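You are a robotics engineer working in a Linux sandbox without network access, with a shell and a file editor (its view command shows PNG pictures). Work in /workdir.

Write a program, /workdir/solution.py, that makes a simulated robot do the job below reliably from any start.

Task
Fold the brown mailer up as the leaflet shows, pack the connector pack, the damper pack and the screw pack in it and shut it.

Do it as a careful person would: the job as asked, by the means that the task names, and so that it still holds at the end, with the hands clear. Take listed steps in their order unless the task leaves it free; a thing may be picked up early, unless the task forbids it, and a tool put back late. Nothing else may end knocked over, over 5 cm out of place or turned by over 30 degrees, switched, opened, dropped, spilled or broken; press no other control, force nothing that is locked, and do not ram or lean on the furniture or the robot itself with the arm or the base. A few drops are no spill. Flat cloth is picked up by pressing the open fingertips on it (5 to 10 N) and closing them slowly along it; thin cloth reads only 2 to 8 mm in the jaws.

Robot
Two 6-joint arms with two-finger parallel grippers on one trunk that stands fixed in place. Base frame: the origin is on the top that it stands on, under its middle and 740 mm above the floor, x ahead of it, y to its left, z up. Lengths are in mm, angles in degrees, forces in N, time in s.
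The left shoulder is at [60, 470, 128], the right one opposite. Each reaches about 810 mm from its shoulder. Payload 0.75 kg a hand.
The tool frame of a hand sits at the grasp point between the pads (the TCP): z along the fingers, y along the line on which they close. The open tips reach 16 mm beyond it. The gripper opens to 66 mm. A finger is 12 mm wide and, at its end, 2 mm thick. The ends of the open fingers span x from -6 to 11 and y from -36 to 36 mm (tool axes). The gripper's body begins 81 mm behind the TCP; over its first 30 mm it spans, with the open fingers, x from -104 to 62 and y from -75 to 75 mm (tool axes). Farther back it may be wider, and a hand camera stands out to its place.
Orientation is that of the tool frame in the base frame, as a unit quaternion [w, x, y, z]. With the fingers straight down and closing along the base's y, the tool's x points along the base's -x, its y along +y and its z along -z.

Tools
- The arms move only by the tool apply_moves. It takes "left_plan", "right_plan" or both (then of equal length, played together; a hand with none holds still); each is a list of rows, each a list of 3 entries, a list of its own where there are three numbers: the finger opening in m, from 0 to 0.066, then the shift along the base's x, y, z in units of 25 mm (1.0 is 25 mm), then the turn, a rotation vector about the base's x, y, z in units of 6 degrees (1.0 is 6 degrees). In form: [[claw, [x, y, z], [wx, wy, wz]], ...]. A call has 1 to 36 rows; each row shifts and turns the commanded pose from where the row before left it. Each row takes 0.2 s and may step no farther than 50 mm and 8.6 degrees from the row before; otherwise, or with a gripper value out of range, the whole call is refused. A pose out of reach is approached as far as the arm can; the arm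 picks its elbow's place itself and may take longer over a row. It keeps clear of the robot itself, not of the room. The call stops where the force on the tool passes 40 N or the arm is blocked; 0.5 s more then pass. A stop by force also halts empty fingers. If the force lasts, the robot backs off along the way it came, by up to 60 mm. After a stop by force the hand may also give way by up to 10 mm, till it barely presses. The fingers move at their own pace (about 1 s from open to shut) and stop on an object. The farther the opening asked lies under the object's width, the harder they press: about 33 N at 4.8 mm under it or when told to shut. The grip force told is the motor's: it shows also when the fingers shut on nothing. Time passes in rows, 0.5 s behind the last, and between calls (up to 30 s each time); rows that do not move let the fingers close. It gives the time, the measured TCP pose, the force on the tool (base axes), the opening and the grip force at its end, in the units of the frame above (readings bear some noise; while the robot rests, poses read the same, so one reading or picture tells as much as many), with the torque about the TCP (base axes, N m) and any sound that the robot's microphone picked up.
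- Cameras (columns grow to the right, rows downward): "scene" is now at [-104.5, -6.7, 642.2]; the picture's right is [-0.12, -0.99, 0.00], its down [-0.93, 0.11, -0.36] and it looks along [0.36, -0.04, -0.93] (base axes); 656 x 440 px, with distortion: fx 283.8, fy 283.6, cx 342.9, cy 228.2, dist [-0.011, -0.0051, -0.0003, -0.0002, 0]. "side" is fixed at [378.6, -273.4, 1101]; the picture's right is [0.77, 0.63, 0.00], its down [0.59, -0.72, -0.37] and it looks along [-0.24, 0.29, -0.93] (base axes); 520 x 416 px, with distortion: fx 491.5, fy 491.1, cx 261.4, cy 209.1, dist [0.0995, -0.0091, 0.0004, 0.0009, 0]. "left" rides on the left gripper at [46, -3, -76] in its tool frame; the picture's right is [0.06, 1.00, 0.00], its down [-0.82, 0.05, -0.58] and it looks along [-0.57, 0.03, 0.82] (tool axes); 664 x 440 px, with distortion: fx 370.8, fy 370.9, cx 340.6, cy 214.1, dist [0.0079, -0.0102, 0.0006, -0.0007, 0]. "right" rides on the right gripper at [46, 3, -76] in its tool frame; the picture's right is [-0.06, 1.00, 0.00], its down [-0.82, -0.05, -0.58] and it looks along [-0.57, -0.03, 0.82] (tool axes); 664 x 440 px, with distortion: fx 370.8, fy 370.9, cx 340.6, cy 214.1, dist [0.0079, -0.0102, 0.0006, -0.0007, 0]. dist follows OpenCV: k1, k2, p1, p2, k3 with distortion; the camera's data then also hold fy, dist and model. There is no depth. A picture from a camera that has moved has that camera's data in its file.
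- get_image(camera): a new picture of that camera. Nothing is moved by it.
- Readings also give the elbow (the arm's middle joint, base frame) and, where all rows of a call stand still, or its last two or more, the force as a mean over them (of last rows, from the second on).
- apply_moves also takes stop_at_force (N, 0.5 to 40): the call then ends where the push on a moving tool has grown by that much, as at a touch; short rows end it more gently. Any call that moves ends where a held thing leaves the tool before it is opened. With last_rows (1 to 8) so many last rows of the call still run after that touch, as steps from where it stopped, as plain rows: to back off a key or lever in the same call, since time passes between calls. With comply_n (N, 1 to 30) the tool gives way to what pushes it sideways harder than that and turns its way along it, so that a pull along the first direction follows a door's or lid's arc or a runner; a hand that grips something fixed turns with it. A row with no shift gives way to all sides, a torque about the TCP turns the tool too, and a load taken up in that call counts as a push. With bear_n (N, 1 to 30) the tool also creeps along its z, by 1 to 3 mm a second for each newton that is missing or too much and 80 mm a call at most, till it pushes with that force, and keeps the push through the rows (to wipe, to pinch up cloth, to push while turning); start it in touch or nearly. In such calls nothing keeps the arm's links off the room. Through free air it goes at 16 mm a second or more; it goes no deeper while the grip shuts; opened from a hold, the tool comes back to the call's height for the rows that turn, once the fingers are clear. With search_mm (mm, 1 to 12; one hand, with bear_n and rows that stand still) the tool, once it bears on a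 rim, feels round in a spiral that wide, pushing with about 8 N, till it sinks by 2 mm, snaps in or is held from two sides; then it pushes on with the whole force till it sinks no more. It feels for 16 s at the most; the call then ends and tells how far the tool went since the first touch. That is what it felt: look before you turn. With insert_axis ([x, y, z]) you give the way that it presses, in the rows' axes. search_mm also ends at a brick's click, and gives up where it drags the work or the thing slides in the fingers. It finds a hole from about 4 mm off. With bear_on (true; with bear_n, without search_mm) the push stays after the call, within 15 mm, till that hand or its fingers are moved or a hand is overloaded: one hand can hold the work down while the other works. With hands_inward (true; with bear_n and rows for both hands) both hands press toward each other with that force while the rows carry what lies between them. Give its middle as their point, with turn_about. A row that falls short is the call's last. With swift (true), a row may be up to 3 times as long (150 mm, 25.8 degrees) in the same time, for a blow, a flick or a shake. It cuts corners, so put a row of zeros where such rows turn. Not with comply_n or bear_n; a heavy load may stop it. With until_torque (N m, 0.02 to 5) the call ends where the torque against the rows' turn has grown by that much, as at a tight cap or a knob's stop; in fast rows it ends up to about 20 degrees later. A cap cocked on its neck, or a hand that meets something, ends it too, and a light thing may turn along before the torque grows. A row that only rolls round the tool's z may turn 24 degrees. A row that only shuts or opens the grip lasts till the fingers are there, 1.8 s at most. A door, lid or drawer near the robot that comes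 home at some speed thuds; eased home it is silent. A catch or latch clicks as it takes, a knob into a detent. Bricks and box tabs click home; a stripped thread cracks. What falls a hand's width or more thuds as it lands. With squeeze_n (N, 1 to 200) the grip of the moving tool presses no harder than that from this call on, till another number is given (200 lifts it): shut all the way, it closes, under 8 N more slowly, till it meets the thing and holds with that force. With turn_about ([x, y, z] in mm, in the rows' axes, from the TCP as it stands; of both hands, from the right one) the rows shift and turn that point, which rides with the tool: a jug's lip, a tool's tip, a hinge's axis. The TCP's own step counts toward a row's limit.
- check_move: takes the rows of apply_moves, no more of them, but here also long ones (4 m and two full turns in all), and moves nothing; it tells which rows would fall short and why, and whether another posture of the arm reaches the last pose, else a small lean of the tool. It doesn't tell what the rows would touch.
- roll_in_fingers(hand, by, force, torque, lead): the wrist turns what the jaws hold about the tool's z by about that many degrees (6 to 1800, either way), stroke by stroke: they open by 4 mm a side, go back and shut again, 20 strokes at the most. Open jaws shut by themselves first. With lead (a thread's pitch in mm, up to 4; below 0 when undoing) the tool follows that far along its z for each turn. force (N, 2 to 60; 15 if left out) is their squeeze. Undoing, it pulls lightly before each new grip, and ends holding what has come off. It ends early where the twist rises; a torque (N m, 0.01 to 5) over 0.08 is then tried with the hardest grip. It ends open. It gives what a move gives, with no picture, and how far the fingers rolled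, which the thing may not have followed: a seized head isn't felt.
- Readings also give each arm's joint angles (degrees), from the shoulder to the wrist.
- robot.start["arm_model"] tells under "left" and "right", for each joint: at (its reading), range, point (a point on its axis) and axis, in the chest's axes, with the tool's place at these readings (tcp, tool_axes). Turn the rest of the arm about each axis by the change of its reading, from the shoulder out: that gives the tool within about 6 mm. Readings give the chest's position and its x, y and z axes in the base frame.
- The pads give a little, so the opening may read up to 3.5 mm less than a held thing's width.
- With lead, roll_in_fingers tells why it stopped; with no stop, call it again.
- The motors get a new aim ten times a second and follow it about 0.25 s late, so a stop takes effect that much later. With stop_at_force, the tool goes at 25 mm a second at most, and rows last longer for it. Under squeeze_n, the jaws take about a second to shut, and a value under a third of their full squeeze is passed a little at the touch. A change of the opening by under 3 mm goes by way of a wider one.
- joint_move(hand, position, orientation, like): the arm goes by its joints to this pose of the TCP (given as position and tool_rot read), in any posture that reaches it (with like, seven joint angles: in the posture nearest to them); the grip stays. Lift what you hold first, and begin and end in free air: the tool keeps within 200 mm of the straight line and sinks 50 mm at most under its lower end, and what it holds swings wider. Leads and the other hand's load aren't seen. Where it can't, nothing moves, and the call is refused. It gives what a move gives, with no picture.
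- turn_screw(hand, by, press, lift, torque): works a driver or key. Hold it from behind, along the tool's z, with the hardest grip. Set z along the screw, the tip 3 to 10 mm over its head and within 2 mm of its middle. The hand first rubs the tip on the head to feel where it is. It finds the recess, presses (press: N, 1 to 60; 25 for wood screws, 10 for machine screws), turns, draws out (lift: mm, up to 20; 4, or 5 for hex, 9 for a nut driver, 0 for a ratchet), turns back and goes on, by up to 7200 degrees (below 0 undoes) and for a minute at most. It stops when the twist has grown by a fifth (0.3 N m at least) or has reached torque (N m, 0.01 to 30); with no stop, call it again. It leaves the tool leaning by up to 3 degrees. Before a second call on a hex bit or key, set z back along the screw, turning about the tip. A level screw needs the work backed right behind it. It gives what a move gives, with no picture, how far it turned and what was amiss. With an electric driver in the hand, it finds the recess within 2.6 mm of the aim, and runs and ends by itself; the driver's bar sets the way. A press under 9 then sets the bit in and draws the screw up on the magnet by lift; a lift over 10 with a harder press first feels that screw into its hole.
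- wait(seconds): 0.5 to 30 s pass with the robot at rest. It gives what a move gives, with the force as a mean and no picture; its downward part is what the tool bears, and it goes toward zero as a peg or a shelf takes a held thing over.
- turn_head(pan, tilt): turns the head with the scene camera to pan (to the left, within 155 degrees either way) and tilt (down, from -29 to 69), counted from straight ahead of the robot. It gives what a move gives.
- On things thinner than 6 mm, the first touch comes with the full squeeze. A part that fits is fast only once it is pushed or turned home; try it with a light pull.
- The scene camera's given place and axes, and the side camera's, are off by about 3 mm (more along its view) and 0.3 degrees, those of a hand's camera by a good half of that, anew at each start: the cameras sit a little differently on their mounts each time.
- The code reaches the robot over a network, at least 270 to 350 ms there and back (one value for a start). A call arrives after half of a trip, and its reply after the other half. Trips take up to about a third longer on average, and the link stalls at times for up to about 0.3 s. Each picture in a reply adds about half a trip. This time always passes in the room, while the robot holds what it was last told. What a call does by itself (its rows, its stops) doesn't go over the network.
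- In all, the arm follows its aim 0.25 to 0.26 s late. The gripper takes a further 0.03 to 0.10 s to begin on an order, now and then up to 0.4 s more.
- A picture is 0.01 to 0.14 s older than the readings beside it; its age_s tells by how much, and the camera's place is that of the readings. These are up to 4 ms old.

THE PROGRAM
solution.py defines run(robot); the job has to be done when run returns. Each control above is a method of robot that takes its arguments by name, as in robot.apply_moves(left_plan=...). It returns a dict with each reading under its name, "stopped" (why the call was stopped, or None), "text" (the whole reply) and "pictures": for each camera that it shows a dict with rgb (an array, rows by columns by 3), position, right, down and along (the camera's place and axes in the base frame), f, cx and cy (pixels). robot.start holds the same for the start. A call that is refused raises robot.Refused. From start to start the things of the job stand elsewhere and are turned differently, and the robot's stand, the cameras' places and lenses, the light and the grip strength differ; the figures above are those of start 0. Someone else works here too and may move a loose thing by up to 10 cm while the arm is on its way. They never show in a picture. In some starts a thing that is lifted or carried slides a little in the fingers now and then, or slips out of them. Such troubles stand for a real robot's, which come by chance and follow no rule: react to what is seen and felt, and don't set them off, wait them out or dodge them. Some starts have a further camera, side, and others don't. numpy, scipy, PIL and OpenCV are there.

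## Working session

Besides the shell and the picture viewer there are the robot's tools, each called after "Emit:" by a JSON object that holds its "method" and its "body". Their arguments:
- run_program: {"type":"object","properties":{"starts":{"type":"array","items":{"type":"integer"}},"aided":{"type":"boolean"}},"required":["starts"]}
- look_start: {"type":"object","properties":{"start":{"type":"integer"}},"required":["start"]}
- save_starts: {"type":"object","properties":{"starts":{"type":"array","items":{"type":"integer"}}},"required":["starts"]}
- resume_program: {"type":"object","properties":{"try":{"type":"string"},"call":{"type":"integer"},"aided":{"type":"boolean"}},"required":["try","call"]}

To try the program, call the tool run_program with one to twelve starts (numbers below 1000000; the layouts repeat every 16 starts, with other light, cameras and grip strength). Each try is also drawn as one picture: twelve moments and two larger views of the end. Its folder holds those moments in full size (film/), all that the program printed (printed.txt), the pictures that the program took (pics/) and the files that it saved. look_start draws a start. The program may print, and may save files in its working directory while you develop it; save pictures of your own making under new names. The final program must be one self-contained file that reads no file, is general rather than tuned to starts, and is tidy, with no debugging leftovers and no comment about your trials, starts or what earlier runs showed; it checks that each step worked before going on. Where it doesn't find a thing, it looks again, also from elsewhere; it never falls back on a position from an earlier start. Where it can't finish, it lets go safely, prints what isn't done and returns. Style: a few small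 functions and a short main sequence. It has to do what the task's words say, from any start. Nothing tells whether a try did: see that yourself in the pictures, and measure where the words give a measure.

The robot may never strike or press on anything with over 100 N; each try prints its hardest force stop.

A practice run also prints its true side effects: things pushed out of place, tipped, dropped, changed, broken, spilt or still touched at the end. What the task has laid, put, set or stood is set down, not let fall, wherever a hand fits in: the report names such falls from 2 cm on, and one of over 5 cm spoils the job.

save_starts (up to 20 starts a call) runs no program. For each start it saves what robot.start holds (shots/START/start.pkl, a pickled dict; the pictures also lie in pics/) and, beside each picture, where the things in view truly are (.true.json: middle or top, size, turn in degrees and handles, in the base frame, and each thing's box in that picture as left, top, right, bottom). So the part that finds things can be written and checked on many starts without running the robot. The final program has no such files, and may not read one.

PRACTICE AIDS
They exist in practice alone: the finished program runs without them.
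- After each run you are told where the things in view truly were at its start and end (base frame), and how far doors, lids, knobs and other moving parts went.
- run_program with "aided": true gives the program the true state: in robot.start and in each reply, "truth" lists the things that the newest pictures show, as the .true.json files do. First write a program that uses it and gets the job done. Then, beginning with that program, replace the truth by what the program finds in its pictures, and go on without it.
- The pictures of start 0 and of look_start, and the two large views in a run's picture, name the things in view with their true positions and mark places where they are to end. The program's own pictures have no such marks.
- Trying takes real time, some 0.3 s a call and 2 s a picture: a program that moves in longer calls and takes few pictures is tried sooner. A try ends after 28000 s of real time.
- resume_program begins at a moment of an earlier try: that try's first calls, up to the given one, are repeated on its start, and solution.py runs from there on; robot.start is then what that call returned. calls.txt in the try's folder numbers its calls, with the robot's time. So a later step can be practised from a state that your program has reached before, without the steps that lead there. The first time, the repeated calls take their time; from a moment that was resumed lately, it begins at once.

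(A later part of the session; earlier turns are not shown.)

```bash
cd /workdir/dev && cat steps.py
```

```text
TABLE = flat(0, 0, 0)
SLOTS = {'connector': (-51, -8), 'damper': (6, -8), 'screw': (54, 8)}  # each pack's y in the mailer, and the hand's lean there


def front(box, angle): return box.hinged((59.2, 0, 1.5), (0, -1, 0), angle)
def rear(box, angle): return box.hinged((-59.2, 0, 1.5), (0, 1, 0), angle)
def lid_at(box, angle): return box.carry(Frame(vec(-59.2, 0, 64.3), euler('y', angle)))
def glide(box, goal): return [flat(*p) for p in np.linspace([*box.at[:2], box.yaw], [*goal.at[:2], goal.yaw], 5)[1:]]
def aside(h): return TABLE.hand((300, 260, 170), -75, 65, -30, 66, h)
def wall_grip(box, h, angle, gap=0): return front(box, angle).hand((90, 58, 1.5), 204, 0, -90, gap, h)


def survey(arms, eyes):
    """Finds the blank and the table's edge, and learns from the blank how far joints and cameras are off."""
    arms.move({h: aside(h) for h in NAME}, rest=1)
    over = flat(*eyes.locate([]).at[:2], 0)
    views = [eyes.look(h) for h in (None, L, R)]
    for pose in (((40, 120, 160), -90, 25, -130), ((-30, 100, 110), -90, 55, -90), ((-30, 90, 130), -90, 90, -90),
                 ((0, 150, 120), -90, 90, 0), ((120, 100, 100), -135, 70, 0)):
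        arms.move({h: over.hand(*pose, 66, h) for h in NAME}, rest=1)
        views += [eyes.look(h) for h in NAME]
    eyes.calibrate(views)
    note_fit(eyes, views, (), {})  # DBG
    expect(eyes.score(views) > .55 * len(views), 'the pictures of the blank do not agree')
    eyes.edge = table_edge(views[0])
    log(eyes.edge, arms.offsets)  # DBG
    arms.move({h: aside(h) for h in NAME})


def tow_to_edge(arms, eyes):
    """Slides the blank under a fingertip until its front wall overhangs the table."""
    for _ in range(5):
        box = eyes.locate(NAME)
        way = (eyes.edge + 4, -190) - box.world((59, -30, 0))[:2]
        if abs(way[0]) < 12 and abs(way[1]) < 45:
            return box
        pin = TABLE.hand(box.world((20, 0, 3)), 70, 80)
        arms.move({R: [pin.shifted(z=70), pin.shifted(z=10), pin.shifted(z=-3)]})
        stroke = way * (1.05 + 14 / np.linalg.norm(way))
        parts = int(np.linalg.norm(stroke) / 45) + 1
        for _ in range(parts):
            arms.press(R, 8)
            arms.move({R: arms.goal[R].shifted(*stroke / parts)}, step=8)
        here = Frame(arms.pose(R).at, pin.rot)
        arms.move({R: [here, here.shifted(z=30), aside(R)]})
        eyes.box = box.shifted(*way)
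    raise Trouble('the blank does not follow the finger')


def raise_front_wall(arms, eyes):
    box, goal = tow_to_edge(arms, eyes), flat(295, -200, -15)
    grip = TABLE.hand((92, -75, 1.5), 135, 0, 90)
    shut, pin = front(box, 35).carry(grip), TABLE.hand(box.world((0, 10, 3)), -70, 48)
    def near(x, z): return shut.shifted(*box.rot.apply((x, 0, z))).opened(66)
    arms.move({R: [near(10, 50), near(32, 25), near(32, -10)], L: [pin.shifted(z=z) for z in (70, 12, -6)]})
    arms.press(L, 10)
    arms.move({R: [near(-10, -10), shut]}, step=15)
    arms.pinch(R)
    arms.move({R: [front(b, a).carry(grip) for b, a in zip([box] + glide(box, goal), (60, 70, 80, 90, 102))],
               L: [pin.shifted(z=50), aside(L)]})
    arms.move({R: [front(goal, a).carry(grip) for a in (80, 60)]})
    free = arms.goal[R].opened(26)
    arms.move({R: [free, free.back(40).shifted(z=50), aside(R)]})
    eyes.box = goal
    eyes.confirm(NAME, 'front', 50)


def take_front_wall(arms, eyes, h):
    def grip(angle, gap=0): return wall_grip(eyes.box, h, angle, gap)
    ready = grip(min(eyes.mailer['front'], 88), 40)
    arms.move({h: [grip(88, 40).back(130), ready.back(55)]})
    arms.move({h: [ready.opened(24), ready.opened(0), ready.opened(0), grip(88)]}, step=20)
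    arms.pinch(h)
    eyes.mailer['front'] = 88


def carry(arms, eyes, h, *goals, both=False):
    """The hand that grips the mailer slides it through the goals; with both, the other hand goes along."""
    arms.move({h: arms.goal[h].shifted(z=arms.pose(h).at[2] + 1 - arms.goal[h].at[2])})
    way = [eyes.box] + [b for start, goal in zip((eyes.box, *goals), goals) for b in glide(start, goal)]
    arms.move({k: [b.carry(way[0].relative(arms.goal[k])) for b in way] for k in (NAME if both else [h])})
    eyes.box = way[-1]


def park(arms, eyes, h, *goals):
    carry(arms, eyes, h, *goals)
    arms.press(h, 10)


def let_go(arms, h):
    free = Frame(arms.pose(h).at, arms.goal[h].rot)
    arms.move({h: [free, free.opened(24), free.opened(24).back(70), aside(h)]})


def raise_back_wall(arms, eyes):
    """With the lid over the table's edge, one hand pins the base while the other lifts the lid and creases the wall."""
    def push(angle, r, y=10, swing=0, off=2):
        pitch = np.interp(angle, [0, 30, 70, 110, 165], [30, 15, 15, 22, 38])
        return box.hand(rear(TABLE, angle).world((-59.2 - r, y, -off)), -swing, pitch)
    eyes.locate(NAME, 'front', 'back')
    take_front_wall(arms, eyes, R)
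    carry(arms, eyes, R, flat(295, -210, -60), flat(eyes.edge - 46, -150, -90))
    arms.move({R: [wall_grip(eyes.box, R, a) for a in (105, 120, 138, 138, 120, 100, 78)]})
    free = arms.goal[R].opened(24)
    arms.move({R: [free, free.back(70), eyes.box.hand((90, 0, 150), 180, 60, 90)]})
    box = eyes.confirm([L], 'front', 67)
    hold, steep, under = box.hand((18, 10, 4), 180, 60, 90), box.hand((5, 10, 20), 180, 72, 90), push(0, 222, 66, 20, 20)
    arms.move({R: [steep.shifted(z=80), steep, hold.shifted(z=15)], L: [under.shifted(y=25, z=110), under.shifted(y=25), under]})
    arms.move({R: hold.shifted(z=-8)}, step=10)
    arms.press(R, 18)
    arms.move({L: [push(*p) for p in ((8, 220, 66, 20), (20, 215, 60, 20), (35, 205, 50, 20), (50, 190, 40, 15),
                                      (65, 170, 25, 10), (75, 120, 10, 10), (75, 50, 10, 10))]}, step=25)
    arms.move({L: [push(a, 50) for a in (120, 135, 145, 152)]}, step=6, rest=2)
    arms.move({L: [push(a, 52, off=6) for a in (150, 125, 100, 75)]}, step=20)
    arms.move({R: [hold.shifted(z=5), hold.back(20).shifted(z=20), hold.back(70).shifted(z=30), hold.back(140), aside(R)],
               L: [push(70, 70, off=70), push(70, 70, 150, 20, 100), aside(L)]})
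    eyes.mailer['lid'] = -14
    eyes.confirm(NAME, 'back', 65)


def fold_ear(arms, eyes, h, end):
    """Sweeps an ear in with the shut fingers; end is 1 at the front wall and -1 at the back wall."""
    def push(angle, off=7):
        p = (end * (59.2 - 42 * sin(angle) + off * cos(angle)), 95 + 42 * cos(angle) + off * sin(angle) / 3, 24)
        return box.hand(p, -90 + end * np.interp(angle, [-20, 45, 120, 160], [-25, 0, 0, 12]), 38, -90, side=h)
    park(arms, eyes, -h, flat(240, -70 - 45 * h * (end < 0), -25 * h))
    box = eyes.locate([h], 'back', 'lid')
    ready = push(-20, 22)
    arms.move({h: [ready.back(20).shifted(z=60), ready.back(20), ready]})
    arms.move({h: [push(a) for a in (*range(-10, 160, 20), 165)]}, step=10)
    arms.move({h: [push(a) for a in (140, 115, 90)] + [push(90).back(100), aside(h)]}, step=20)
    eyes.confirm([h], ('front ear' if end > 0 else 'back ear', h), 75, 'back')


def over_side(box, h, y, z, pitch, gap=0):
    """A pose beside the side wall, with the upper fingertip at (y, z)."""
    p = np.interp(y, [110, 200], [10, 25]), y + gap / 2 * sin(pitch), z - gap / 2 * cos(pitch)
    return box.hand(p, -90, pitch, -90, gap, h)


def raise_side(arms, eyes, h):
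    """Brings the side flap over the table's edge and lifts it from below; one that is rolled over is shorter."""
    park(arms, eyes, -h, flat(eyes.edge - 58, -60, -25 * h))
    box, r = eyes.locate([h], 'back', 'lid'), 55 if eyes.mailer['inner', h] > 50 else 105
    arms.move({h: [over_side(box, h, *p) for p in ((265, 110, 30), (265, 40, 15), (255, -25, 10), (205, -25, 10), (203, -2, 10))]})
    arms.move({h: [over_side(box, h, 98.2 + r * cos(a), 1.5 + r * sin(a), 10.5 + a / 4) for a in (13, 28, 43, 58, 73, 88, 94)]}, step=15)
    eyes.mailer['outer', h] = 45


def square_at_pole(arms, eyes):
    """Stands the back wall upright against the foot of the camera's pole, and eases off so that the side can roll in."""
    outward, held, prop = flat(0, 0, -40), arms.pose(R).relative(eyes.box), eyes.box.relative(arms.goal[L])
    carry(arms, eyes, R, *[outward.carry(flat(x, y, 0)) for x, y in ((245, -55), (185, 35), (120, -5), (104, -10))], both=True)
    arms.press(R, 11, outward.world((-1, 0, 0)))
    eased = Frame(arms.pose(R).at + outward.world((7, 0, 1)), arms.goal[R].rot)
    arms.move({R: eased, L: eased.carry(held).carry(prop.shifted(y=4))})
    for _ in range(2):
        arms.move({R: arms.goal[R].shifted(*eased.at - arms.pose(R).at)})
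    arms.press(R, 12)
    eyes.box = arms.pose(R).carry(held)
    log('  box', eyes.mailer['place'])  # DBG


def roll_side(arms, eyes, h):
    """Rolls the inner wall over the ears, clamps it to the outer one and presses its tabs home."""
    def roll(a):
        r, pitch = np.interp(a, [90, 150], [35, 57]), np.interp(a, [0, 90, 140], [35, 52, 90])
        y = 98.2 - 6.8 * sin(min(a, 90)) - (r - 3) * sin(a) + 2 * cos(a)
        z = 64.7 + 6.8 * cos(min(a, 90)) + r * cos(a) + 2 * sin(a)
        return over_side(eyes.box, h, y, z, pitch, 58 if a < 90 else (103 - y) / sin(pitch))
    clicks, top = arms.clicks, eyes.box.hand((5, 93, 66), -90, 90, -90, 0, h)
    arms.move({h: [roll(a) for a in (20, 45, 70, 90, 110, 130, 150, 160)]}, step=8, loose=True)
    eyes.mailer['inner', h] = 100
    for z, gap in ((15, 22), (18, 14), (18, 0), (8, 0), (8, 11), (8, 26), (82, 26)):
        arms.move({h: eyes.box.hand((10, 98, z), -90, 93, -90, gap, h)}, rest=2, loose=True)
    arms.move({h: [top.shifted(z=15), top.shifted(z=-4)]}, step=8)
    arms.press(h, 20)
    arms.move({h: [top.shifted(z=25), aside(h)]})
    expect(arms.clicks > clicks, 'the tabs did not click home')
    eyes.mailer.update({(name, h): 90 for name in ('front ear', 'back ear', 'outer', 'top', 'inner')}, back=86)


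def fold_side(arms, eyes, h):
    if eyes.mailer['top', h] > 80:
        return
    eyes.locate(NAME, 'front', 'back', ('outer', h), ('inner', h))
    take_front_wall(arms, eyes, -h)
    if eyes.mailer['outer', h] + eyes.mailer['inner', h] < 30:
        fold_ear(arms, eyes, h, 1)
        fold_ear(arms, eyes, h, -1)
    raise_side(arms, eyes, h)
    if h == L:
        square_at_pole(arms, eyes)
    roll_side(arms, eyes, h)
    park(arms, eyes, -h, flat(240, -20, 10) if h == L else flat(190, 10, 35))
    let_go(arms, -h)
    arms.settle()


def pack_grip(name, place, spare): return place.hand((0, 0, PACKS[name][2] - 12), 180, 80, 180, PACKS[name][1] + spare)
def over_pack(name, place, height): return pack_grip(name, place, 0).shifted(*place.rot.apply((-25, 0, height))).opened(66)
def holds(arms, name): return abs(arms.pose(L).gap - PACKS[name][1]) < 5


def look_in(arms, eyes, name):
    """Where the pack lies in the mailer, or None."""
    y = SLOTS[name][0]
    above = eyes.box.hand((10, y / 2, 95), 180, 55, 180, 66)
    arms.move({L: above}, step=20, rest=1)
    place = find_pack(eyes.look(L), name, *eyes.box.world((0, y, 0))[:2], 90)
    arms.move({L: [above.back(50), aside(L)]})
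    return place


def spot(eyes, name):
    for pan in PANS:
        if place := find_pack(eyes.look(pan=pan), name, 140, 200, 300):
            return place
    raise Trouble('the pack is not to be seen')


def pick_pack(arms, eyes, name):
    """Comes down on the pack, looking again on the way, grips it and tells where it lay."""
    place = None
    for _ in range(8):
        if not place:
            arms.move({L: aside(L)})
            place, height = spot(eyes, name), 90
            arms.move({L: over_pack(name, place, 120)})
        arms.move({L: over_pack(name, place, height)}, rest=1)
        guess, place = place, find_pack(eyes.look(L), name, *place.at[:2], 90)
        if place and height < 40 and np.linalg.norm(place.at - guess.at) < 5:
            grip = pack_grip(name, place, 12)
            arms.move({L: [grip.shifted(z=22), grip]}, step=10, stop_at_force=12)
            arms.move({L: grip.opened(0)}, rest=2)
            expect(holds(arms, name), 'the fingers missed the pack')
            return place
        height = 35
    raise Trouble('the pack is not found from near')


def lay(arms, name, place, *way):
    """Carries the pack that way, sets it down at the place and lets go."""
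    down = pack_grip(name, place, 5)
    arms.move({L: [p.opened(0) for p in (arms.goal[L].shifted(z=80), *way, down.shifted(z=70))]})
    note_held(arms, name)  # DBG
    arms.move({L: down.opened(0)}, step=10)
    arms.move({L: down}, rest=2)
    arms.move({L: down.shifted(z=60)}, step=20)


def pack(arms, eyes, name):
    source = pick_pack(arms, eyes, name)
    box, (y, lean) = eyes.locate([R], 'lid'), SLOTS[name]
    slot = box.carry(Frame(vec(-3, y, 5), euler('x', lean)))
    try:
        lay(arms, name, slot, *[pack_grip(name, slot, 0).shifted(*p) for p in box.rot.apply([(60, 100 - y, 90), (20, 0, 85)])])
    except Trouble:
        if holds(arms, name):
            lay(arms, name, source)
        raise
    place = look_in(arms, eyes, name)
    expect(place and np.linalg.norm((place.at - slot.at)[:2]) < 25, 'the pack does not lie where it was put')


def bend_tuck(arms, eyes):
    def grip(angle, gap=0):
        return lid_at(eyes.box, eyes.mailer['lid']).hinged((0, 0, 113), (0, 1, 0), angle).hand((0, 60, 143), -90, 30, 0, gap, R)
    eyes.locate(NAME, 'lid')
    take_front_wall(arms, eyes, L)
    park(arms, eyes, L, flat(265, -10, 25))
    eyes.locate([R], 'lid', 'tuck')
    ready = grip(eyes.mailer['tuck'], 60)
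    arms.move({R: [ready.back(110), ready.back(40)]})
    arms.move({R: ready}, step=15)
    arms.pinch(R)
    arms.move({R: [grip(a) for a in (20, 40, 60, 80, 100, 122)]})
    arms.move({R: [grip(a) for a in (100, 80, 60)]})
    arms.move({R: [grip(60, 40), grip(60, 40).back(110), aside(R)]})
    park(arms, eyes, L, flat(180, -16, 0), flat(122, -16, 0))
    let_go(arms, L)
    eyes.confirm(NAME, 'tuck', 57, 'lid')


def fold_wings(arms, eyes):
    """Folds both wings in, tips the lid until they enter the box, and backs the box against the pole's foot."""
    def grip(h, lid, wing, gap=0):
        return lid_at(eyes.box, lid).hinged((0, 87 * h, 0), (0, 0, -h), wing).hand((0, 117, 58), -90, 46, 0, gap, h)
    lean = eyes.mailer['lid']
    ready = {h: grip(h, lean, 0, 50) for h in NAME}
    arms.move({h: [ready[h].shifted(90, 35 * h, 48), ready[h].shifted(-10, 5 * h, 48)] for h in NAME})
    arms.move({h: [ready[h], ready[h].opened(5)] for h in NAME}, step=15, rest=2)
    arms.move({h: [grip(h, lean, a, 5 * (a < 50)) for a in (5, 10, 15, 20, 30, 45, 50, 70, 92)] for h in NAME}, loose=True)
    arms.pinch(L, R)
    arms.move({h: [grip(h, a, 92) for a in (0, 10, 20, 30, 38)] for h in NAME}, step=10)
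    eyes.box = flat(107, -14, 0)
    arms.move({h: grip(h, 38, 92) for h in NAME}, step=10)


def leave_wing(arms, h):
    free = arms.goal[h].opened(18)
    arms.move({h: free}, rest=2)
    arms.move({h: [free.back(58), aside(h).opened(0), aside(h)]})


def shut_lid(arms, eyes):
    """One finger brings the lid down while the other holds the tuck flap in until it is behind the front wall."""
    def astride(lid, pitch, gap, z):
        return lid_at(eyes.box, lid).hand((-2 + gap / 2 * sin(pitch), 15, z + gap / 2 * cos(pitch)), 0, pitch, 90, gap)
    eyes.locate(NAME, 'lid', 'tuck')
    fold_wings(arms, eyes)
    leave_wing(arms, L)
    ready = astride(38, 36, 58, 88)
    arms.move({L: [ready.back(70).shifted(y=100, z=30), ready.back(70)]})
    arms.move({L: ready}, step=10)
    leave_wing(arms, R)
    arms.move({L: [astride(42, 51, 47, 86), astride(48, 66, 36, 82)]}, step=8, loose=True)
    snap(arms, 'tuck')  # DBG
    arms.move({L: [astride(a, 66, 36, 82) for a in (56, 62, 69)]}, step=5, loose=True)
    snap(arms, 'tuck')  # DBG
    expect(arms.pose(L).at[2] - arms.goal[L].at[2] < 12, 'the tuck flap met the front wall')
    for pose in ((73, 32, 46, 86), (82, 20, 55, 88), (92, 10, 60, 88)):
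        arms.move({L: astride(*pose)}, step=8, loose=True)
    arms.press(L, 9)
    arms.move({L: [arms.goal[L].shifted(z=50), aside(L)]}, step=20)
    eyes.mailer.update(dict.fromkeys(PANELS, 90))
    eyes.locate(NAME, 'lid', 'tuck')
    expect(eyes.mailer['lid'] > 80 and eyes.mailer['tuck'] > 70, 'the lid is not shut')


def withdraw(arms):
    """Lets go and draws both hands clear."""
    for h in NAME:
        free = arms.pose(h).opened(min(arms.pose(h).gap + 18, 66))
        out = free.back(58)
        for pose in (free, out, out.shifted(z=max(0, 150 - out.at[2])), aside(h)):
            with suppress(Trouble):
                arms.move({h: pose}, step=20, rest=1, loose=True)
    arms.settle()


def attempt(step, arms, eyes, *args):
    for _ in range(3):
        try:
            step(arms, eyes, *args)
            return True
        except (Trouble, arms.robot.Refused) as problem:
            print(f'{step.__name__}: {problem}')
            log('RETRY', problem)  # DBG
            withdraw(arms)
    return False


JOB = [('find the blank', survey), ('raise the front wall', raise_front_wall), ('raise the back wall', raise_back_wall),
       *[(f'fold the {NAME[h]} side', fold_side, h) for h in NAME], *[(f'put the {name} pack in', pack, name) for name in PACKS],
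       ('bend the tuck flap', bend_tuck), ('shut the lid', shut_lid)]


def run(robot):
    arms = Arms(robot)
    eyes = Eyes(arms)
    for i, (_, step, *args) in enumerate(JOB):
        if not attempt(step, arms, eyes, *args):
            print('Not done:', ', '.join(what for what, *_ in JOB[i:]))
            return
    print('The mailer is folded, packed and shut.')
```

```bash
cd /workdir/dev && cat dbg.py real.py sum.sh pk.py; ls; ls /workdir/runs | tail -12; ls /workdir/runs/046_start24
```

```text
import pickle
np.set_printoptions(precision=1, suppress=True, linewidth=200)
_log = open('log.txt', 'w')
def log(*a): print(*a, file=_log, flush=True)
TT = {}
def tr(r):
    for t in r.get('truth', []):
        n = t['name'].replace('brown mailer ', '').replace('left', 'R').replace('right', 'L')
        TT[''.join(w[0] for w in n.split()) if ' ' in n else n] = t
def true_box(): m = TT['bm']; return flat(m['centre'][0], m['centre'][1], (m['yaw'] - 90 + 115) % 180 - 115)
_shown = {}
def state(full=False):
    if 'bm' not in TT: return ''
    m = TT['bm']; now = {n: round(t['now']) for n, t in sorted(TT.items()) if 'now' in t}; now['box'] = '%.0f,%.0f,%.0f/%.0f/%.0f' % (*m['centre'], true_box().yaw, m['tilt'])
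    new = {n: v for n, v in now.items() if (v != _shown.get(n) or full if n == 'box' else abs(v - (0 if full else _shown.get(n, 0))) > 1)}
    _shown.update(new); return ' '.join('%s=%s' % x for x in new.items()) + ('' if full else tabs())
def tabs(last={}):
    out = ''
    for c in 'LR':
        a = np.cumsum([TT.get(c + k, {}).get('now', 0) for k in ('ow', 'wt', 'iw')]); p = ' tab%s(%.1f %.1f)' % (c, 98.2 + cos(a) @ (63.2, 6.8, 63), 1.5 + sin(a) @ (63.2, 6.8, 63))
        if a[2] > 235 and last.get(c) != p: out += p; last[c] = p
    return out
HIST = []
def note_joints(h, q, seen={}):
    HIST.append(('row', h, q))
    if (h == L and q[1] * abs(sin(q[0])) < -27 or q[4] < 14 or q[4] > 123 or abs(q[3]) > 165 or abs(q[5]) > 165 or q[1] > 67 or q[2] > 168 or q[2] < 30): _low[h] = q
_low = {}
def note(s, hands):
    tr(s.now); HIST.extend(('end', h, joints(h, s.reading(h)), s.force(h)) for h in hands)
    if _low: log('   !! joints', _low); _low.clear()
    extra = [l for l in s.now['text'].split('\n') if not l.startswith(('clock', 'left_', 'right_', 'chest', 'head', 'left joints', 'right joints'))]
    if extra: log('   !!', ' | '.join(extra)[:300])
    if FRESH and not hasattr(s.robot, 'snap'): tr(s.robot.get_image(camera=FRESH))
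    B = true_box() if 'bm' in TT else flat(0, 0, 0); f = lambda v: '(%d %d %d)' % tuple(np.round(v))
    log('%.0f' % s.now['clock'], *['%s%s e%s r%.0f F%s g%.0f' % (NAME[h][0], f(B.local(s.pose(h).at)), f(B.rot.inv().apply(s.pose(h).at - s.goal[h].at)), np.degrees((s.pose(h).rot * s.goal[h].rot.inv()).magnitude()), f(B.rot.inv().apply(s.force(h))), s.pose(h).gap) for h in hands], '|', state())
def snap(arms, label='', **kw):
    if hasattr(arms.robot, 'snap'): arms.robot.snap(label, **kw)
    elif SNAP: tr(arms.robot.get_image(camera=SNAP)); log('  #', label, state())
SNAP = 'side'; FRESH = None
def draw(eyes, view, scale=1, crop=None):
    im = cv2.resize(view.rgb[..., ::-1].astype('uint8'), None, fx=scale, fy=scale, interpolation=cv2.INTER_AREA if scale < 1 else cv2.INTER_CUBIC)
    for n, f in folded(eyes.box, eyes.mailer).items():
        cv2.polylines(im, [np.int32(((view.pixels(f.world([(*p, 1.5) for p in PANELS[n][3]])) + .5) * scale - .5) * 8)], True, (0, 255, 0), 1, cv2.LINE_AA, 3)
    if crop:
        c = view.pixels(eyes.box.world((-20, 0, 40))) * scale; im = cv2.getRectSubPix(im, crop, tuple(map(float, c)))
    return im
SHORT = {'fw': 'front', 'bw': 'back', 'lid': 'lid', 'tf': 'tuck'}
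for _h, _c in ((L, 'L'), (R, 'R')): SHORT.update({_c + k: (v, _h) for k, v in dict(fe='front ear', be='back ear', ow='outer', wt='top', iw='inner', lw='wing').items()})
def true_angles(): return {SHORT[n]: t['now'] for n, t in TT.items() if n in SHORT}
class Counted:
    def __init__(s, robot, n): s._r, s.n, s.start, s.Refused = robot, n, robot.start, robot.Refused
    def __getattr__(s, k):
        if k.startswith('_') or k == 'snap': raise AttributeError(k)
        def call(**kw): s.n += 1; r = getattr(s._r, k)(**kw); tr(r); return r
        return call
def run_steps(robot, a, b, saved):
    import base64, traceback, copy
    if saved:
        A, E, n, T = pickle.loads(base64.b64decode(saved)); TT.update(T); arms = Arms.__new__(Arms); arms.__dict__ = {'clicks': 0, **unpack(A)}; arms.robot = Counted(robot, n); eyes = Eyes(arms); eyes.__dict__.update(unpack(E)); eyes.mailer = {**dict.fromkeys(PANELS, 0.), **eyes.mailer}
    else: arms = Arms(Counted(robot, 0)); eyes = Eyes(arms); tr(robot.start)
    try:
        for i in range(a, min(b + 1, len(JOB))):
            log('==', i, JOB[i][0], 'call', arms.robot.n, state(True))
            if not attempt(JOB[i][1], arms, eyes, *JOB[i][2:]): raise Trouble('gave up')
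            A = {k: v for k, v in arms.__dict__.items() if k != 'robot'}; A['now'] = {k: v for k, v in arms.now.items() if k not in ('pictures', 'truth')}
            pickle.dump((pack_up(A), pack_up({k: v for k, v in eyes.__dict__.items() if k not in ('arms', 'views')}), arms.robot.n, TT), open('st%d.pkl' % (i + 1), 'wb'))
    except Trouble as e: log('TROUBLE', e); snap(arms)
    except Exception: log(traceback.format_exc()[-900:])
    pickle.dump(HIST, open('hist.pkl', 'wb')); log('== end call', arms.robot.n, state(True))
def pack_up(o): return {k: pack_up(v) for k, v in o.items()} if isinstance(o, dict) else ('F', o.at, o.rot.as_quat(), o.gap) if isinstance(o, Frame) else o
def unpack(o): return {k: unpack(v) for k, v in o.items()} if isinstance(o, dict) else Frame(o[1], Rot.from_quat(o[2]), o[3]) if isinstance(o, tuple) and len(o) == 4 and isinstance(o[0], str) else o
_seen = []
def note_fit(eyes, views, creases, before):
    T = true_angles(); B = true_box() if 'bm' in TT else eyes.box; back = {v: k for k, v in SHORT.items()}
    log('  see %d' % len(_seen), eyes.mailer['place'], 'err', eyes.mailer['place'] - (*B.at[:2], B.yaw), *['%s %.0f(%.0f)' % (back[c], eyes.mailer[c], T.get(c, np.nan)) for c in creases], 'q', *['%.2f' % v.agreement(folded(eyes.box, eyes.mailer)) for v in views])
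    pickle.dump(dict(views=[(v.picture, v.hand, pack_up(v.reading)) for v in views], offsets=eyes.arms.offsets, mounts=eyes.mounts, before=before, after=dict(eyes.mailer), creases=creases, true=dict(T, place=vec(*B.at[:2], B.yaw)), hands={h: pack_up(eyes.arms.pose(h)) for h in NAME}, TT=TT), open('see%02d.pkl' % len(_seen), 'wb')); _seen.append(0)
    if CHEAT:
        for c in creases:
            if abs(eyes.mailer[c] - T[c]) > 10: eyes.mailer[c] = T[c]; log('   !! cheat', back[c])
CHEAT = False
def note_pack(view, name, found, x, y, n=[0]):
    t = TT.get(name[0] + 'p', dict(centre=[0, 0, 0], yaw=0, tilt=0)); n[0] += 1
    pickle.dump(dict(picture=view.picture, camera=pack_up(view.camera), name=name, true=t), open('pk%02d.pkl' % n[0], 'wb'))
    b = min(found, default=None)
    log('  pack', n[0], name, NAME.get(view.hand, 'scene'), 'true %.0f,%.0f,%.0f/%.0f/%.0f' % (*t['centre'], t['yaw'], t['tilt']), b and 'fit %.1f floor %d err %.0f %.0f %.0f' % (b[0], b[4], b[1] + x - t['centre'][0], b[2] + y - t['centre'][1], (b[3] - t['yaw'] + 90) % 180 - 90))
def note_held(arms, name):
    tr(arms.robot.get_image(camera='left')); t = TT.get(name[0] + 'p')
    if t: log('  held', arms.pose(L).local(vec(*t['centre'])), t['tilt'])
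"""real.py first last [run folder with st<first>.pkl] [K=V ...]"""
import sys, base64, pickle, glob
a, b = int(sys.argv[1]), int(sys.argv[2]); rest = sys.argv[3:]; saved = ''
if a:
    d = sorted(glob.glob('/workdir/runs/%s*' % rest.pop(0)))[0]; raw = open('%s/st%d.pkl' % (d, a), 'rb').read(); saved = base64.b64encode(raw).decode(); print('resume', d.split('/')[-1], 'call', pickle.loads(raw)[2])
src = ''.join(open('/workdir/dev/%s.py' % n).read() for n in ('lib', 'dbg', 'vis', 'steps'))
open('/workdir/solution.py', 'w').write(src + '\n' + '\n'.join(rest) + '\ndef run(robot): run_steps(robot, %d, %d, %r)\n' % (a, b, saved))
#!/bin/bash
# sum.sh run: the state at the end and all that was amiss
for d in /workdir/runs/$1_*; do echo "-- ${d##*/}"; grep -E '^==|!!|TROUBLE|Error|RETRY' $d/log.txt | sed -E 's/^== ([0-9]+) .*/[\1]/; s/ *!! *//; s/; the commanded pose.*//; s/ \| stops so far[^|]*//; s/^stops so far[^|]*\|? ?//' | cut -c1-${2:-170} | tr '\n' ' '; echo; done
"""pk.py files: pack finder on logged views"""
import sys, os, json, glob, time; files = [os.path.abspath(f) for f in sys.argv[1:]]; os.chdir('/workdir/dev')
exec(''.join(open(n + '.py').read() for n in ('lib', 'dbg', 'vis')))
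def note_pack(v, n, f, *a): global F; F = f
ims = []
for f in files:
    d = pickle.load(open(f, 'rb')); v = View(d['picture']); v.camera = unpack(d['camera']); t = d['true']; scene = v.camera.at[2] > 500
    b = find_pack(v, d['name'], *((140, 200, 300) if scene else (*t['centre'][:2], 90)))
    print(f.split('runs/')[1][:-4], d['name'][0], 'z%.0f' % v.camera.at[2], b and '%d fit %.1f (%.0f %.0f %.0f)' % (b.at[2], min(F)[0], *(b.at[:2] - t['centre'][:2]), (b.yaw - t['yaw'] + 90) % 180 - 90))
    if not b or os.environ.get('ALL'): ims.append(cv2.resize(np.uint8(v.picture['rgb'])[..., ::-1], (400, 265), interpolation=cv2.INTER_AREA))
if ims: ims = ims[:9]; ims += [0 * ims[0]] * (-len(ims) % 3); cv2.imwrite('/workdir/m0.png', np.vstack([np.hstack(ims[i:i + 3]) for i in range(0, len(ims), 3)]))
all.sh
blank_med.npy
cal.py
cal2.py
clear.py
crop.py
cv0.py
dbg.py
e1.py
e2.py
e3.py
e4.py
e5.py
e6.py
e7.py
e8.py
e9.py
hist.pkl
l.sh
layouts.pkl
lib.py
lib0.py
lib1.py
lib2.py
loc.py
log.txt
mont.py
pk.py
real.py
show.sh
sim.py
steps.py
steps1.py
steps2.py
steps3.py
steps4.py
steps5.py
steps6.py
sum.sh
sw.py
sw2.py
t1.py
t2.py
vis.py
vis1.py
vis2.py
040_start1
041_start14
042_start2
043_start14
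044_start10
045_start14
046_start19
046_start20
046_start21
046_start23
046_start24
046_start25
calls.txt
film
film.png
hist.pkl
log.txt
pics
pk01.pkl
pk02.pkl
pk03.pkl
pk04.pkl
pk05.pkl
pk06.pkl
pk07.pkl
pk08.pkl
pk09.pkl
pk10.pkl
pk11.pkl
pk12.pkl
pk13.pkl
pk14.pkl
pk15.pkl
printed.txt
see00.pkl
see01.pkl
see02.pkl
see03.pkl
see04.pkl
see05.pkl
see06.pkl
see07.pkl
see08.pkl
see09.pkl
see10.pkl
see11.pkl
see12.pkl
see13.pkl
see14.pkl
see15.pkl
see16.pkl
see17.pkl
see18.pkl
see19.pkl
see20.pkl
see21.pkl
see22.pkl
see23.pkl
see24.pkl
see25.pkl
see26.pkl
see27.pkl
see28.pkl
see29.pkl
see30.pkl
solution.py
st1.pkl
st10.pkl
st2.pkl
st3.pkl
st4.pkl
st5.pkl
st6.pkl
st7.pkl
st8.pkl
st9.pkl
```

```bash
cd /workdir/runs && for s in 19 24; do echo "--- $s"; awk '/^== 3/,/^== 5/' 046_start$s/log.txt | grep -n -B3 -A6 -E 'tab[LR]' | cut -c1-230 | head -90; done
```

```text
--- 19
38-234 r(61 -59 30) e(0 -1 -2) r1 F(0 1 -1) g2 | box=81,-82,2/-42/0
39-235 r(61 -59 30) e(-1 1 3) r0 F(4 -8 20) g2 | box=81,-80,2/-41/0
40-  box [ 78.9 -80.2 -40. ]
41:240 l(6 84 15) e(-1 -2 3) r1 F(2 -2 2) g32 | Liw=60 Low=90 Lwt=98 bw=86 tabL(68.1 5.2)
42-   !! stopped in row 3 (left hand): the held thing left the tool; the commanded pose is now the measured one
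43:242 l(5 87 18) e(-3 -8 3) r1 F(1 -1 0) g25 | Liw=82 Lwt=83 box=81,-78,2/-41/0 tabL(75.5 5.1)
44:243 l(5 87 17) e(-2 -7 2) r1 F(-2 -1 1) g22 | Lwt=85 box=82,-78,2/-41/0 tabL(76.6 4.5)
45:245 l(5 90 19) e(-1 -4 1) r0 F(0 -1 -3) g15 | Liw=101 Lwt=72 box=83,-78,2/-41/0 tabL(84.5 4.3)
46:251 l(4 94 19) e(0 -1 1) r0 F(-1 -1 0) g9 | Liw=110 Lwt=70 fw=87 box=83,-79,2/-42/0 tabL(91.8 4.0)
47:253 l(4 93 17) e(0 -2 9) r1 F(-4 4 17) g8 | Liw=102 Lwt=78 tabL(92.0 3.1)
48:255 l(3 94 6) e(-2 -1 -2) r0 F(-1 1 1) g11 |  tabL(91.8 3.0)
49:257 l(3 96 5) e(-1 1 -3) r0 F(0 1 0) g26 | Liw=100 tabL(90.7 3.0)
50-258 l(3 97 77) e(-1 2 -5) r1 F(0 0 -3) g26 | 
51-   !! heard: click, click
52:260 l(-2 88 67) e(-1 -1 5) r0 F(-3 2 14) g0 | Liw=93 Lwt=87 tabL(91.7 2.0)
53:262 l(-1 88 67) e(-1 -1 7) r1 F(-4 2 17) g0 | Liw=89 Lwt=92 tabL(91.8 1.4)
54-262 l(-1 88 67) e(-1 -1 9) r1 F(-4 2 17) g0 | 
55:264 l(-2 87 65) e(-1 -2 9) r1 F(-2 3 14) g0 | Liw=87 tabL(91.5 1.3)
56:265 l(-1 87 65) e(-1 -2 11) r1 F(-3 1 18) g0 | Lwt=94 tabL(91.7 1.2)
57:266 l(-2 85 57) e(-1 -5 5) r1 F(1 -2 6) g0 |  tabL(90.7 1.4)
58-267 l(-2 83 53) e(-2 -6 7) r1 F(1 -3 8) g0 | 
59-268 l(-2 82 50) e(-1 -8 8) r2 F(2 -4 11) g0 | 
60-269 l(-2 81 48) e(-1 -9 10) r2 F(0 -5 11) g0 | 
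61-RETRY the hand found nothing to press on
62:270 l(-3 71 49) e(-3 -9 1) r1 F(2 -6 -3) g17 | box=83,-78,2/-41/0 tabL(90.6 1.5)
63-272 l(-5 79 102) e(-2 -1 -4) r1 F(0 -1 -2) g18 | box=84,-78,2/-42/0
64-274 l(-5 79 145) e(-2 -1 -5) r1 F(1 0 -2) g18 | 
65-278 l(-66 396 168) e(-1 0 -2) r0 F(2 0 1) g66 | 
66-280 r(62 -60 27) e(1 -1 -2) r1 F(0 1 0) g20 | 
67-281 r(64 -85 81) e(0 -2 -2) r0 F(1 0 -2) g20 | 
68-283 r(67 -85 148) e(2 -2 -2) r0 F(0 0 -2) g20 | 
--
76-305 r(59 -54 31) e(1 1 3) r1 F(0 0 7) g2 | box=284,-63,2/-26/1
77-306 r(59 -54 31) e(1 2 5) r1 F(0 -2 10) g2 | box=285,-62,2/-26/0
78-  see 16 [283.7 -57.2 -24.9] err [-1.3  4.8  1.1] bw 87(85) lid -17(-12) q 0.93 0.77
79:312 l(15 206 -5) e(-2 -2 -3) r1 F(3 0 -2) g0 |  tabL(90.7 1.4)
80:315 l(6 101 53) e(2 3 -3) r1 F(1 1 0) g0 | Lwt=92 tabL(90.7 1.5)
81-316 r(58 -55 32) e(0 0 0) r1 F(1 0 -1) g2 | box=284,-64,2/-26/0
82:321 l(1 99 54) e(2 3 -3) r1 F(3 -1 -2) g0 r(61 -56 31) e(7 2 -1) r1 F(6 -3 4) g2 | fw=89 box=78,-81,2/-42/0 tabL(90.7 1.6)
83-322 r(60 -56 31) e(8 2 -1) r1 F(9 -3 6) g2 | 
84:323 r(60 -57 31) e(9 2 -1) r1 F(9 -4 5) g2 | bw=88 box=78,-80,2/-42/0 tabL(90.7 1.5)
85:324 r(60 -57 32) e(-1 0 0) r0 F(-2 3 -1) g2 l(5 98 56) e(0 -1 1) r0 F(-3 1 1) g0 | box=81,-84,4/-41/1 tabL(90.7 1.6)
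86:325 r(61 -57 32) e(-1 0 0) r0 F(-2 1 0) g2 |  tabL(90.6 1.6)
87-326 r(61 -57 31) e(0 0 0) r0 F(-2 2 -1) g2 | box=82,-85,3/-41/1
88-327 r(61 -56 31) e(-1 1 4) r1 F(2 -5 15) g2 | box=81,-84,2/-41/1
89-  box [ 79.7 -82.  -39.3]
90:332 l(8 88 15) e(0 0 3) r0 F(0 -1 1) g32 | Liw=89 Lwt=90 box=80,-84,2/-40/1 tabL(90.7 1.7)
91:334 l(6 99 16) e(-1 0 1) r0 F(-1 -1 -2) g22 |  tabL(91.1 1.7)
92:335 l(6 95 18) e(-2 -3 0) r0 F(-1 0 -2) g15 | box=80,-83,3/-40/1 tabL(91.8 1.8)
93:337 l(6 93 19) e(-2 -5 1) r0 F(1 -3 0) g8 | Liw=91 box=80,-82,4/-40/2 tabL(92.0 1.8)
94:338 l(4 93 17) e(-1 -4 9) r1 F(-2 1 17) g8 | box=82,-83,2/-41/0 tabL(91.9 1.8)
95:340 l(7 93 9) e(-1 -4 1) r1 F(1 -1 1) g11 | Liw=93 Lwt=88 box=81,-82,2/-40/0 tabL(91.8 2.0)
96:342 l(8 98 6) e(0 1 -2) r0 F(1 -1 1) g26 | Lwt=86 tabL(90.7 2.2)
97-344 l(9 97 79) e(1 -1 -3) r0 F(1 0 -2) g26 | 
98:346 l(3 91 67) e(0 -1 5) r0 F(0 0 11) g0 |  tabL(90.6 2.1)
99-347 l(3 91 67) e(0 -1 9) r1 F(-3 3 15) g0 | 
100-348 l(3 91 67) e(0 -1 11) r1 F(-3 4 16) g0 | 
101-349 l(3 91 67) e(0 -1 13) r1 F(-5 4 19) g0 | 
102:352 l(-53 401 170) e(-1 -2 0) r0 F(3 1 2) g66 |  tabL(90.8 2.1)
103-RETRY the tabs did not click home
104-353 l(-54 401 170) e(-1 0 0) r0 F(2 0 0) g66 | 
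105-355 l(-75 415 224) e(-1 0 2) r0 F(0 -1 -1) g66 | 
106-356 l(-75 415 225) e(-1 0 2) r0 F(0 0 -3) g66 | 
107-358 l(-51 401 170) e(1 -2 0) r0 F(0 0 3) g66 | 
108-359 r(61 -57 30) e(1 -1 0) r0 F(-2 1 -3) g20 | 
109-361 r(64 -81 81) e(1 0 -2) r0 F(0 1 -2) g20 | 
110-363 r(64 -83 149) e(1 -2 -1) r0 F(0 0 -1) g20 | 
111:366 r(282 3 170) e(0 -1 0) r0 F(0 -1 -1) g66 |  tabL(90.8 2.2)
112-  see 17 [ 81.1 -80.  -39.1] err [0.1 2.  0.9] fw 89(88) bw 91(88) Low 92(90) Liw 118(93) q 0.88 0.80 0.39
113-374 r(62 -78 84) e(0 0 1) r0 F(-1 0 2) g40 | 
114-377 r(61 -55 32) e(0 0 0) r0 F(-1 -1 7) g2 | box=80,-82,2/-40/0
115-378 r(61 -55 32) e(0 0 0) r0 F(0 0 7) g2 | 
116-379 r(61 -56 32) e(0 -1 -1) r0 F(0 0 2) g2 | 
117-382 r(59 -53 33) e(1 -1 -1) r0 F(-2 -3 0) g2 | lid=-14 box=283,-65,2/-26/0
--
121-389 l(16 207 -6) e(-2 0 -4) r1 F(3 0 -3) g0 | 
122-392 l(6 101 53) e(1 3 -3) r1 F(0 2 -2) g0 | 
123-393 r(58 -53 33) e(1 1 -1) r0 F(0 0 -3) g2 | box=285,-64,2/-26/0
124:398 l(0 99 53) e(1 2 -3) r1 F(3 -1 -1) g0 r(60 -55 32) e(5 1 -1) r1 F(6 -2 2) g2 | box=77,-81,2/-42/0 tabL(90.7 2.3)
125-399 r(60 -55 32) e(7 1 -1) r1 F(6 -3 1) g2 | box=76,-81,2/-42/0
126-400 r(60 -56 32) e(8 1 -1) r1 F(10 -6 7) g2 | box=76,-80,2/-42/0
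127:402 r(60 -55 32) e(-1 1 -1) r0 F(-2 1 0) g2 l(7 100 56) e(0 1 2) r0 F(-3 0 0) g0 | bw=90 box=79,-84,3/-41/1 tabL(90.8 2.3)
128-402 r(61 -55 33) e(0 1 -1) r0 F(-3 2 -1) g2 | box=80,-85,2/-41/0
129-404 r(60 -56 33) e(2 -1 -1) r0 F(-1 1 -2) g2 | box=80,-87,2/-41/0
130-405 r(61 -55 32) e(0 1 3) r0 F(3 -5 13) g2 | box=78,-84,2/-41/0
131-  box [ 77.8 -82.3 -39.7]
132:410 l(10 86 16) e(1 -1 4) r1 F(0 0 1) g32 | box=78,-83,2/-40/0 tabL(90.7 2.3)
133-411 l(9 98 17) e(0 -1 2) r0 F(-1 0 -2) g22 | 
134:412 l(8 95 19) e(-1 -3 1) r0 F(0 0 -1) g14 | Liw=95 tabL(91.7 2.4)
135:414 l(8 93 21) e(-2 -5 3) r0 F(-1 -1 1) g8 | Lwt=84 box=78,-82,2/-40/0 tabL(92.0 2.4)
--- 24
36-210 r(61 -54 31) e(1 -1 -2) r1 F(2 -1 -2) g2 | 
37-211 r(61 -54 30) e(1 2 2) r0 F(5 -8 17) g2 | Lwt=4 box=83,-80,2/-41/0
38-  box [ 84.6 -78.6 -40.5]
39:217 l(11 87 17) e(1 -2 5) r1 F(1 -2 3) g33 | Liw=62 Lwt=94 box=83,-79,2/-41/0 tabL(65.7 6.8)
40:218 l(9 92 20) e(-3 -7 5) r1 F(-1 -2 -2) g22 | Liw=79 Lwt=86 bw=86 box=82,-78,2/-41/1 tabL(75.7 4.5)
41-   !! stopped in row 3 (left hand): the held thing left the tool; the commanded pose is now the measured one
42:220 l(11 96 21) e(0 -3 3) r0 F(2 -1 1) g14 | Liw=104 Lwt=71 box=83,-78,2/-41/0 tabL(85.8 4.3)
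43:221 l(11 96 19) e(0 -3 1) r0 F(3 -4 4) g15 |  tabL(85.9 4.3)
44:228 l(11 97 19) e(0 -1 1) r0 F(1 -2 2) g9 | Liw=111 Lwt=69 tabL(91.8 4.1)
45:229 l(11 97 18) e(0 -2 10) r1 F(-4 1 16) g9 | Liw=106 Lwt=74 tabL(91.9 3.5)
46:231 l(10 97 18) e(0 -2 10) r1 F(1 -1 0) g11 | Liw=104 tabL(90.8 3.5)
47-233 l(11 97 18) e(1 -1 10) r1 F(-1 1 -1) g26 | 
48-234 l(11 101 77) e(1 2 -5) r1 F(1 0 -2) g26 | 
49-   !! heard: click, click
50:236 l(4 94 67) e(-2 0 5) r0 F(-2 1 14) g0 | Liw=98 Lwt=81 tabL(90.7 2.7)
51:238 l(3 95 67) e(-2 0 7) r0 F(-2 1 15) g0 | Liw=95 Lwt=86 box=83,-79,2/-41/0 tabL(91.9 2.2)
52:238 l(4 94 67) e(-1 0 9) r1 F(-3 2 17) g0 | Liw=92 Lwt=88 tabL(91.8 1.9)
53:240 l(4 94 67) e(-1 0 11) r1 F(-5 4 17) g0 |  tabL(91.8 1.8)
54:240 l(4 94 67) e(-1 0 13) r1 F(-6 4 17) g0 |  tabL(91.8 1.7)
55:241 l(3 94 66) e(-2 0 14) r1 F(-7 5 23) g0 | Liw=86 Lwt=94 tabL(91.7 1.2)
56:244 l(-60 399 170) e(-1 1 0) r1 F(2 1 1) g66 |  tabL(90.8 1.3)
57-245 r(62 -54 31) e(1 -1 0) r0 F(0 1 -2) g2 | box=81,-82,2/-41/0
58-248 r(63 -55 33) e(-1 -3 2) r0 F(-2 -1 1) g2 | box=236,-27,4/10/1
59-249 r(64 -55 29) e(0 -2 2) r0 F(-2 -1 2) g2 | box=236,-26,2/10/0
60-250 r(64 -55 29) e(1 -1 5) r1 F(-2 -2 7) g2 | box=237,-24,2/9/0
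61-251 r(64 -55 29) e(1 -1 7) r1 F(-3 -3 12) g2 | 
62:254 r(24 -243 168) e(-1 0 -2) r0 F(3 0 0) g66 |  tabL(90.7 1.4)
63-== 4 fold the right side call 136 Lbe=90 Lfe=90 Liw=86 Low=90 Lwt=93 bw=85 fw=88 lid=-12 box=237,-24,2/9/0
64-  see 15 [241.7 -20.7   9.6] err [4.7 3.3 0.6] fw 91(88) bw 86(85) Row -1(0) Riw 2(-0) q 0.94 0.57 0.35
65-263 l(66 83 83) e(0 0 0) r0 F(1 0 1) g40 | 
66-266 l(63 59 34) e(0 -3 2) r0 F(0 2 0) g2 | box=239,-24,2/9/0
67:267 l(63 59 34) e(0 -3 2) r0 F(-1 3 1) g2 |  tabL(90.6 1.4)
68-268 l(62 59 34) e(0 -3 -1) r0 F(0 -2 0) g2 | 
69-270 l(62 58 36) e(-1 -1 1) r0 F(0 3 0) g2 | box=237,-72,3/24/1
70-271 l(63 58 35) e(0 -4 3) r1 F(0 2 7) g2 | box=238,-74,3/24/1
71-272 l(63 58 34) e(0 -4 5) r1 F(-1 -2 9) g2 | box=238,-74,2/24/0
72-  see 16 [242.1 -73.6  24.8] err [4.1 0.4 0.8] bw 86(85) lid -13(-13) q 0.90 0.75
73-277 r(102 -131 24) e(2 0 0) r0 F(1 1 1) g0 | 
--
79-291 l(63 58 34) e(1 -1 3) r0 F(0 -2 2) g2 | 
80-292 l(62 58 34) e(1 -1 6) r1 F(-1 4 14) g2 | box=237,-23,2/24/0
81-  see 18 [239.6 -21.3  24.8] err [2.6 1.7 0.8] bw 88(85) lid -16(-13) q 0.91 0.53
82:297 r(-90 -132 26) e(-1 0 2) r0 F(-3 -1 1) g0 | box=237,-24,2/24/0 tabL(90.7 1.4)
83-302 r(-34 -56 25) e(3 -2 1) r0 F(-2 -1 1) g0 | Rbe=157
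84-306 r(-40 -241 172) e(-2 0 2) r1 F(2 0 1) g66 | 
85-  see 19 [240.3 -22.   24.7] err [3.3 2.  0.7] bw 88(85) Rbe 75(157) q 0.89 0.54
86-309 l(62 58 36) e(1 0 1) r0 F(0 0 -1) g2 | box=237,-22,3/24/1
87-311 l(63 58 37) e(0 1 2) r0 F(0 3 1) g2 | box=280,-60,3/24/1
88-312 l(64 58 35) e(1 -1 3) r0 F(-1 2 2) g2 | box=281,-62,2/24/0
89-313 l(63 58 34) e(1 -2 6) r1 F(0 2 9) g2 | box=282,-63,2/24/0
90-  see 20 [286.  -59.6  24.5] err [4.  3.4 0.5] bw 87(85) lid -15(-13) q 0.91 0.74
91-318 r(30 -202 -8) e(-2 0 -6) r1 F(3 -1 -3) g0 | Riw=2 Row=4 Rwt=2
92:322 r(16 -92 103) e(-2 -3 -3) r1 F(1 -1 -2) g0 | Rbe=90 Rfe=90 Riw=6 Row=90 Rwt=6 box=281,-63,2/23/0 tabL(90.6 1.5)
93:326 r(18 -84 12) e(0 1 1) r0 F(1 1 2) g32 | Riw=61 Rwt=97 tabR(68.1 5.3)
94-   !! stopped in row 3 (right hand): the held thing left the tool; the commanded pose is now the measured one
95:328 r(17 -89 14) e(-1 7 -1) r1 F(1 1 1) g22 | Riw=88 Rwt=79 box=281,-64,2/23/0 tabR(78.2 4.8)
96:329 r(16 -88 14) e(-1 8 -1) r1 F(5 6 0) g22 | Riw=84 Rwt=83 box=281,-64,2/24/0 tabR(77.2 4.5)
97-   !! stopped in row 3 (right hand): the held thing left the tool; the commanded pose is now the measured one
98:330 r(16 -93 16) e(-2 4 -2) r0 F(-1 0 0) g17 | Riw=106 Rwt=70 box=280,-64,2/24/0 tabR(87.4 4.3)
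99-331 r(16 -93 15) e(-1 3 -3) r0 F(1 2 -3) g14 | box=281,-64,2/24/0
100:338 r(17 -94 16) e(-1 1 -2) r0 F(1 0 1) g9 | Riw=111 box=281,-65,2/24/0 tabR(91.8 4.1)
101:339 r(17 -94 16) e(-1 2 8) r1 F(-4 -1 20) g8 | box=281,-64,2/24/0 tabR(91.9 4.0)
102:341 r(16 -93 7) e(-2 2 -1) r1 F(0 2 3) g11 | Riw=109 box=281,-65,2/24/0 tabR(90.3 4.1)
103:343 r(16 -96 5) e(-2 -1 -3) r0 F(2 1 1) g26 | Riw=103 tabR(85.2 4.4)
104:344 r(17 -94 78) e(0 1 -4) r0 F(1 0 -2) g26 |  tabR(85.6 4.3)
105-346 r(12 -85 66) e(-1 5 4) r1 F(-2 2 13) g0 | Rfe=85 Riw=69 Row=54 Rwt=50
106-348 r(12 -84 66) e(-1 6 7) r1 F(-2 2 15) g0 | Rbe=92
107-348 r(12 -84 66) e(-1 6 9) r1 F(-4 1 18) g0 | Riw=71 Rwt=48
108:350 r(12 -84 66) e(0 6 11) r1 F(-4 0 21) g0 | Riw=73 Row=56 Rwt=46 tabL(90.7 1.4)
109-352 r(-60 -186 168) e(2 0 -2) r0 F(2 0 0) g66 | Riw=66
110-RETRY the tabs did not click home
111-353 l(62 59 32) e(-1 0 -2) r0 F(-1 -1 -1) g20 | 
112-355 l(65 86 81) e(-1 3 -5) r1 F(0 -3 -1) g20 | 
113-356 l(65 83 146) e(0 -1 -4) r1 F(1 -2 -1) g20 | 
114-360 l(151 289 168) e(1 0 -2) r0 F(2 -1 1) g66 | Rbe=84 Row=52
--
127-  see 22 [286.7 -61.3  24.6] err [4.7 2.7 0.6] bw 86(86) lid -15(-13) q 0.90 0.71
128-386 r(32 -202 -3) e(-1 0 -1) r1 F(2 -1 -3) g0 | 
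129-389 r(16 -99 54) e(-1 -6 -2) r1 F(1 -2 -2) g0 | Rbe=90 Rfe=90 Row=90 box=282,-65,2/24/0
130:394 r(15 -86 14) e(0 0 2) r0 F(0 0 2) g32 | Riw=89 Row=88 Rwt=70 box=283,-64,2/24/0 tabR(70.2 8.6)
131:396 r(14 -94 15) e(-2 3 0) r0 F(-1 1 -2) g22 | Riw=100 Rwt=73 tabL(90.6 1.5) tabR(83.9 4.3)
132:397 r(14 -92 17) e(-2 4 -1) r1 F(0 0 -4) g14 | Riw=105 Row=90 Rwt=70 box=283,-65,2/24/1 tabR(86.4 4.3)
133:404 r(13 -94 19) e(-1 1 1) r0 F(-1 0 -3) g9 | Riw=111 box=284,-66,3/25/1 tabL(90.7 1.5) tabR(91.8 4.1)
134:405 r(13 -94 16) e(0 1 8) r1 F(-3 -1 15) g9 | box=284,-65,2/25/0 tabR(91.9 4.0)
135:407 r(13 -94 16) e(0 2 8) r1 F(0 0 -1) g11 | Riw=107 Rwt=72 tabR(90.8 3.9)
136:409 r(13 -94 16) e(0 2 8) r1 F(0 0 0) g26 |  tabR(90.6 3.8)
137-411 r(10 -97 81) e(-3 -1 -1) r0 F(0 1 -2) g26 | 
138-   !! heard: click, click
139:413 r(6 -91 66) e(-2 0 4) r0 F(-3 0 9) g0 | Riw=99 Rwt=81 tabR(90.7 2.8)
140:414 r(6 -90 65) e(-2 0 8) r1 F(-3 -1 17) g0 | Riw=88 Rwt=92 tabR(91.8 1.4)
```

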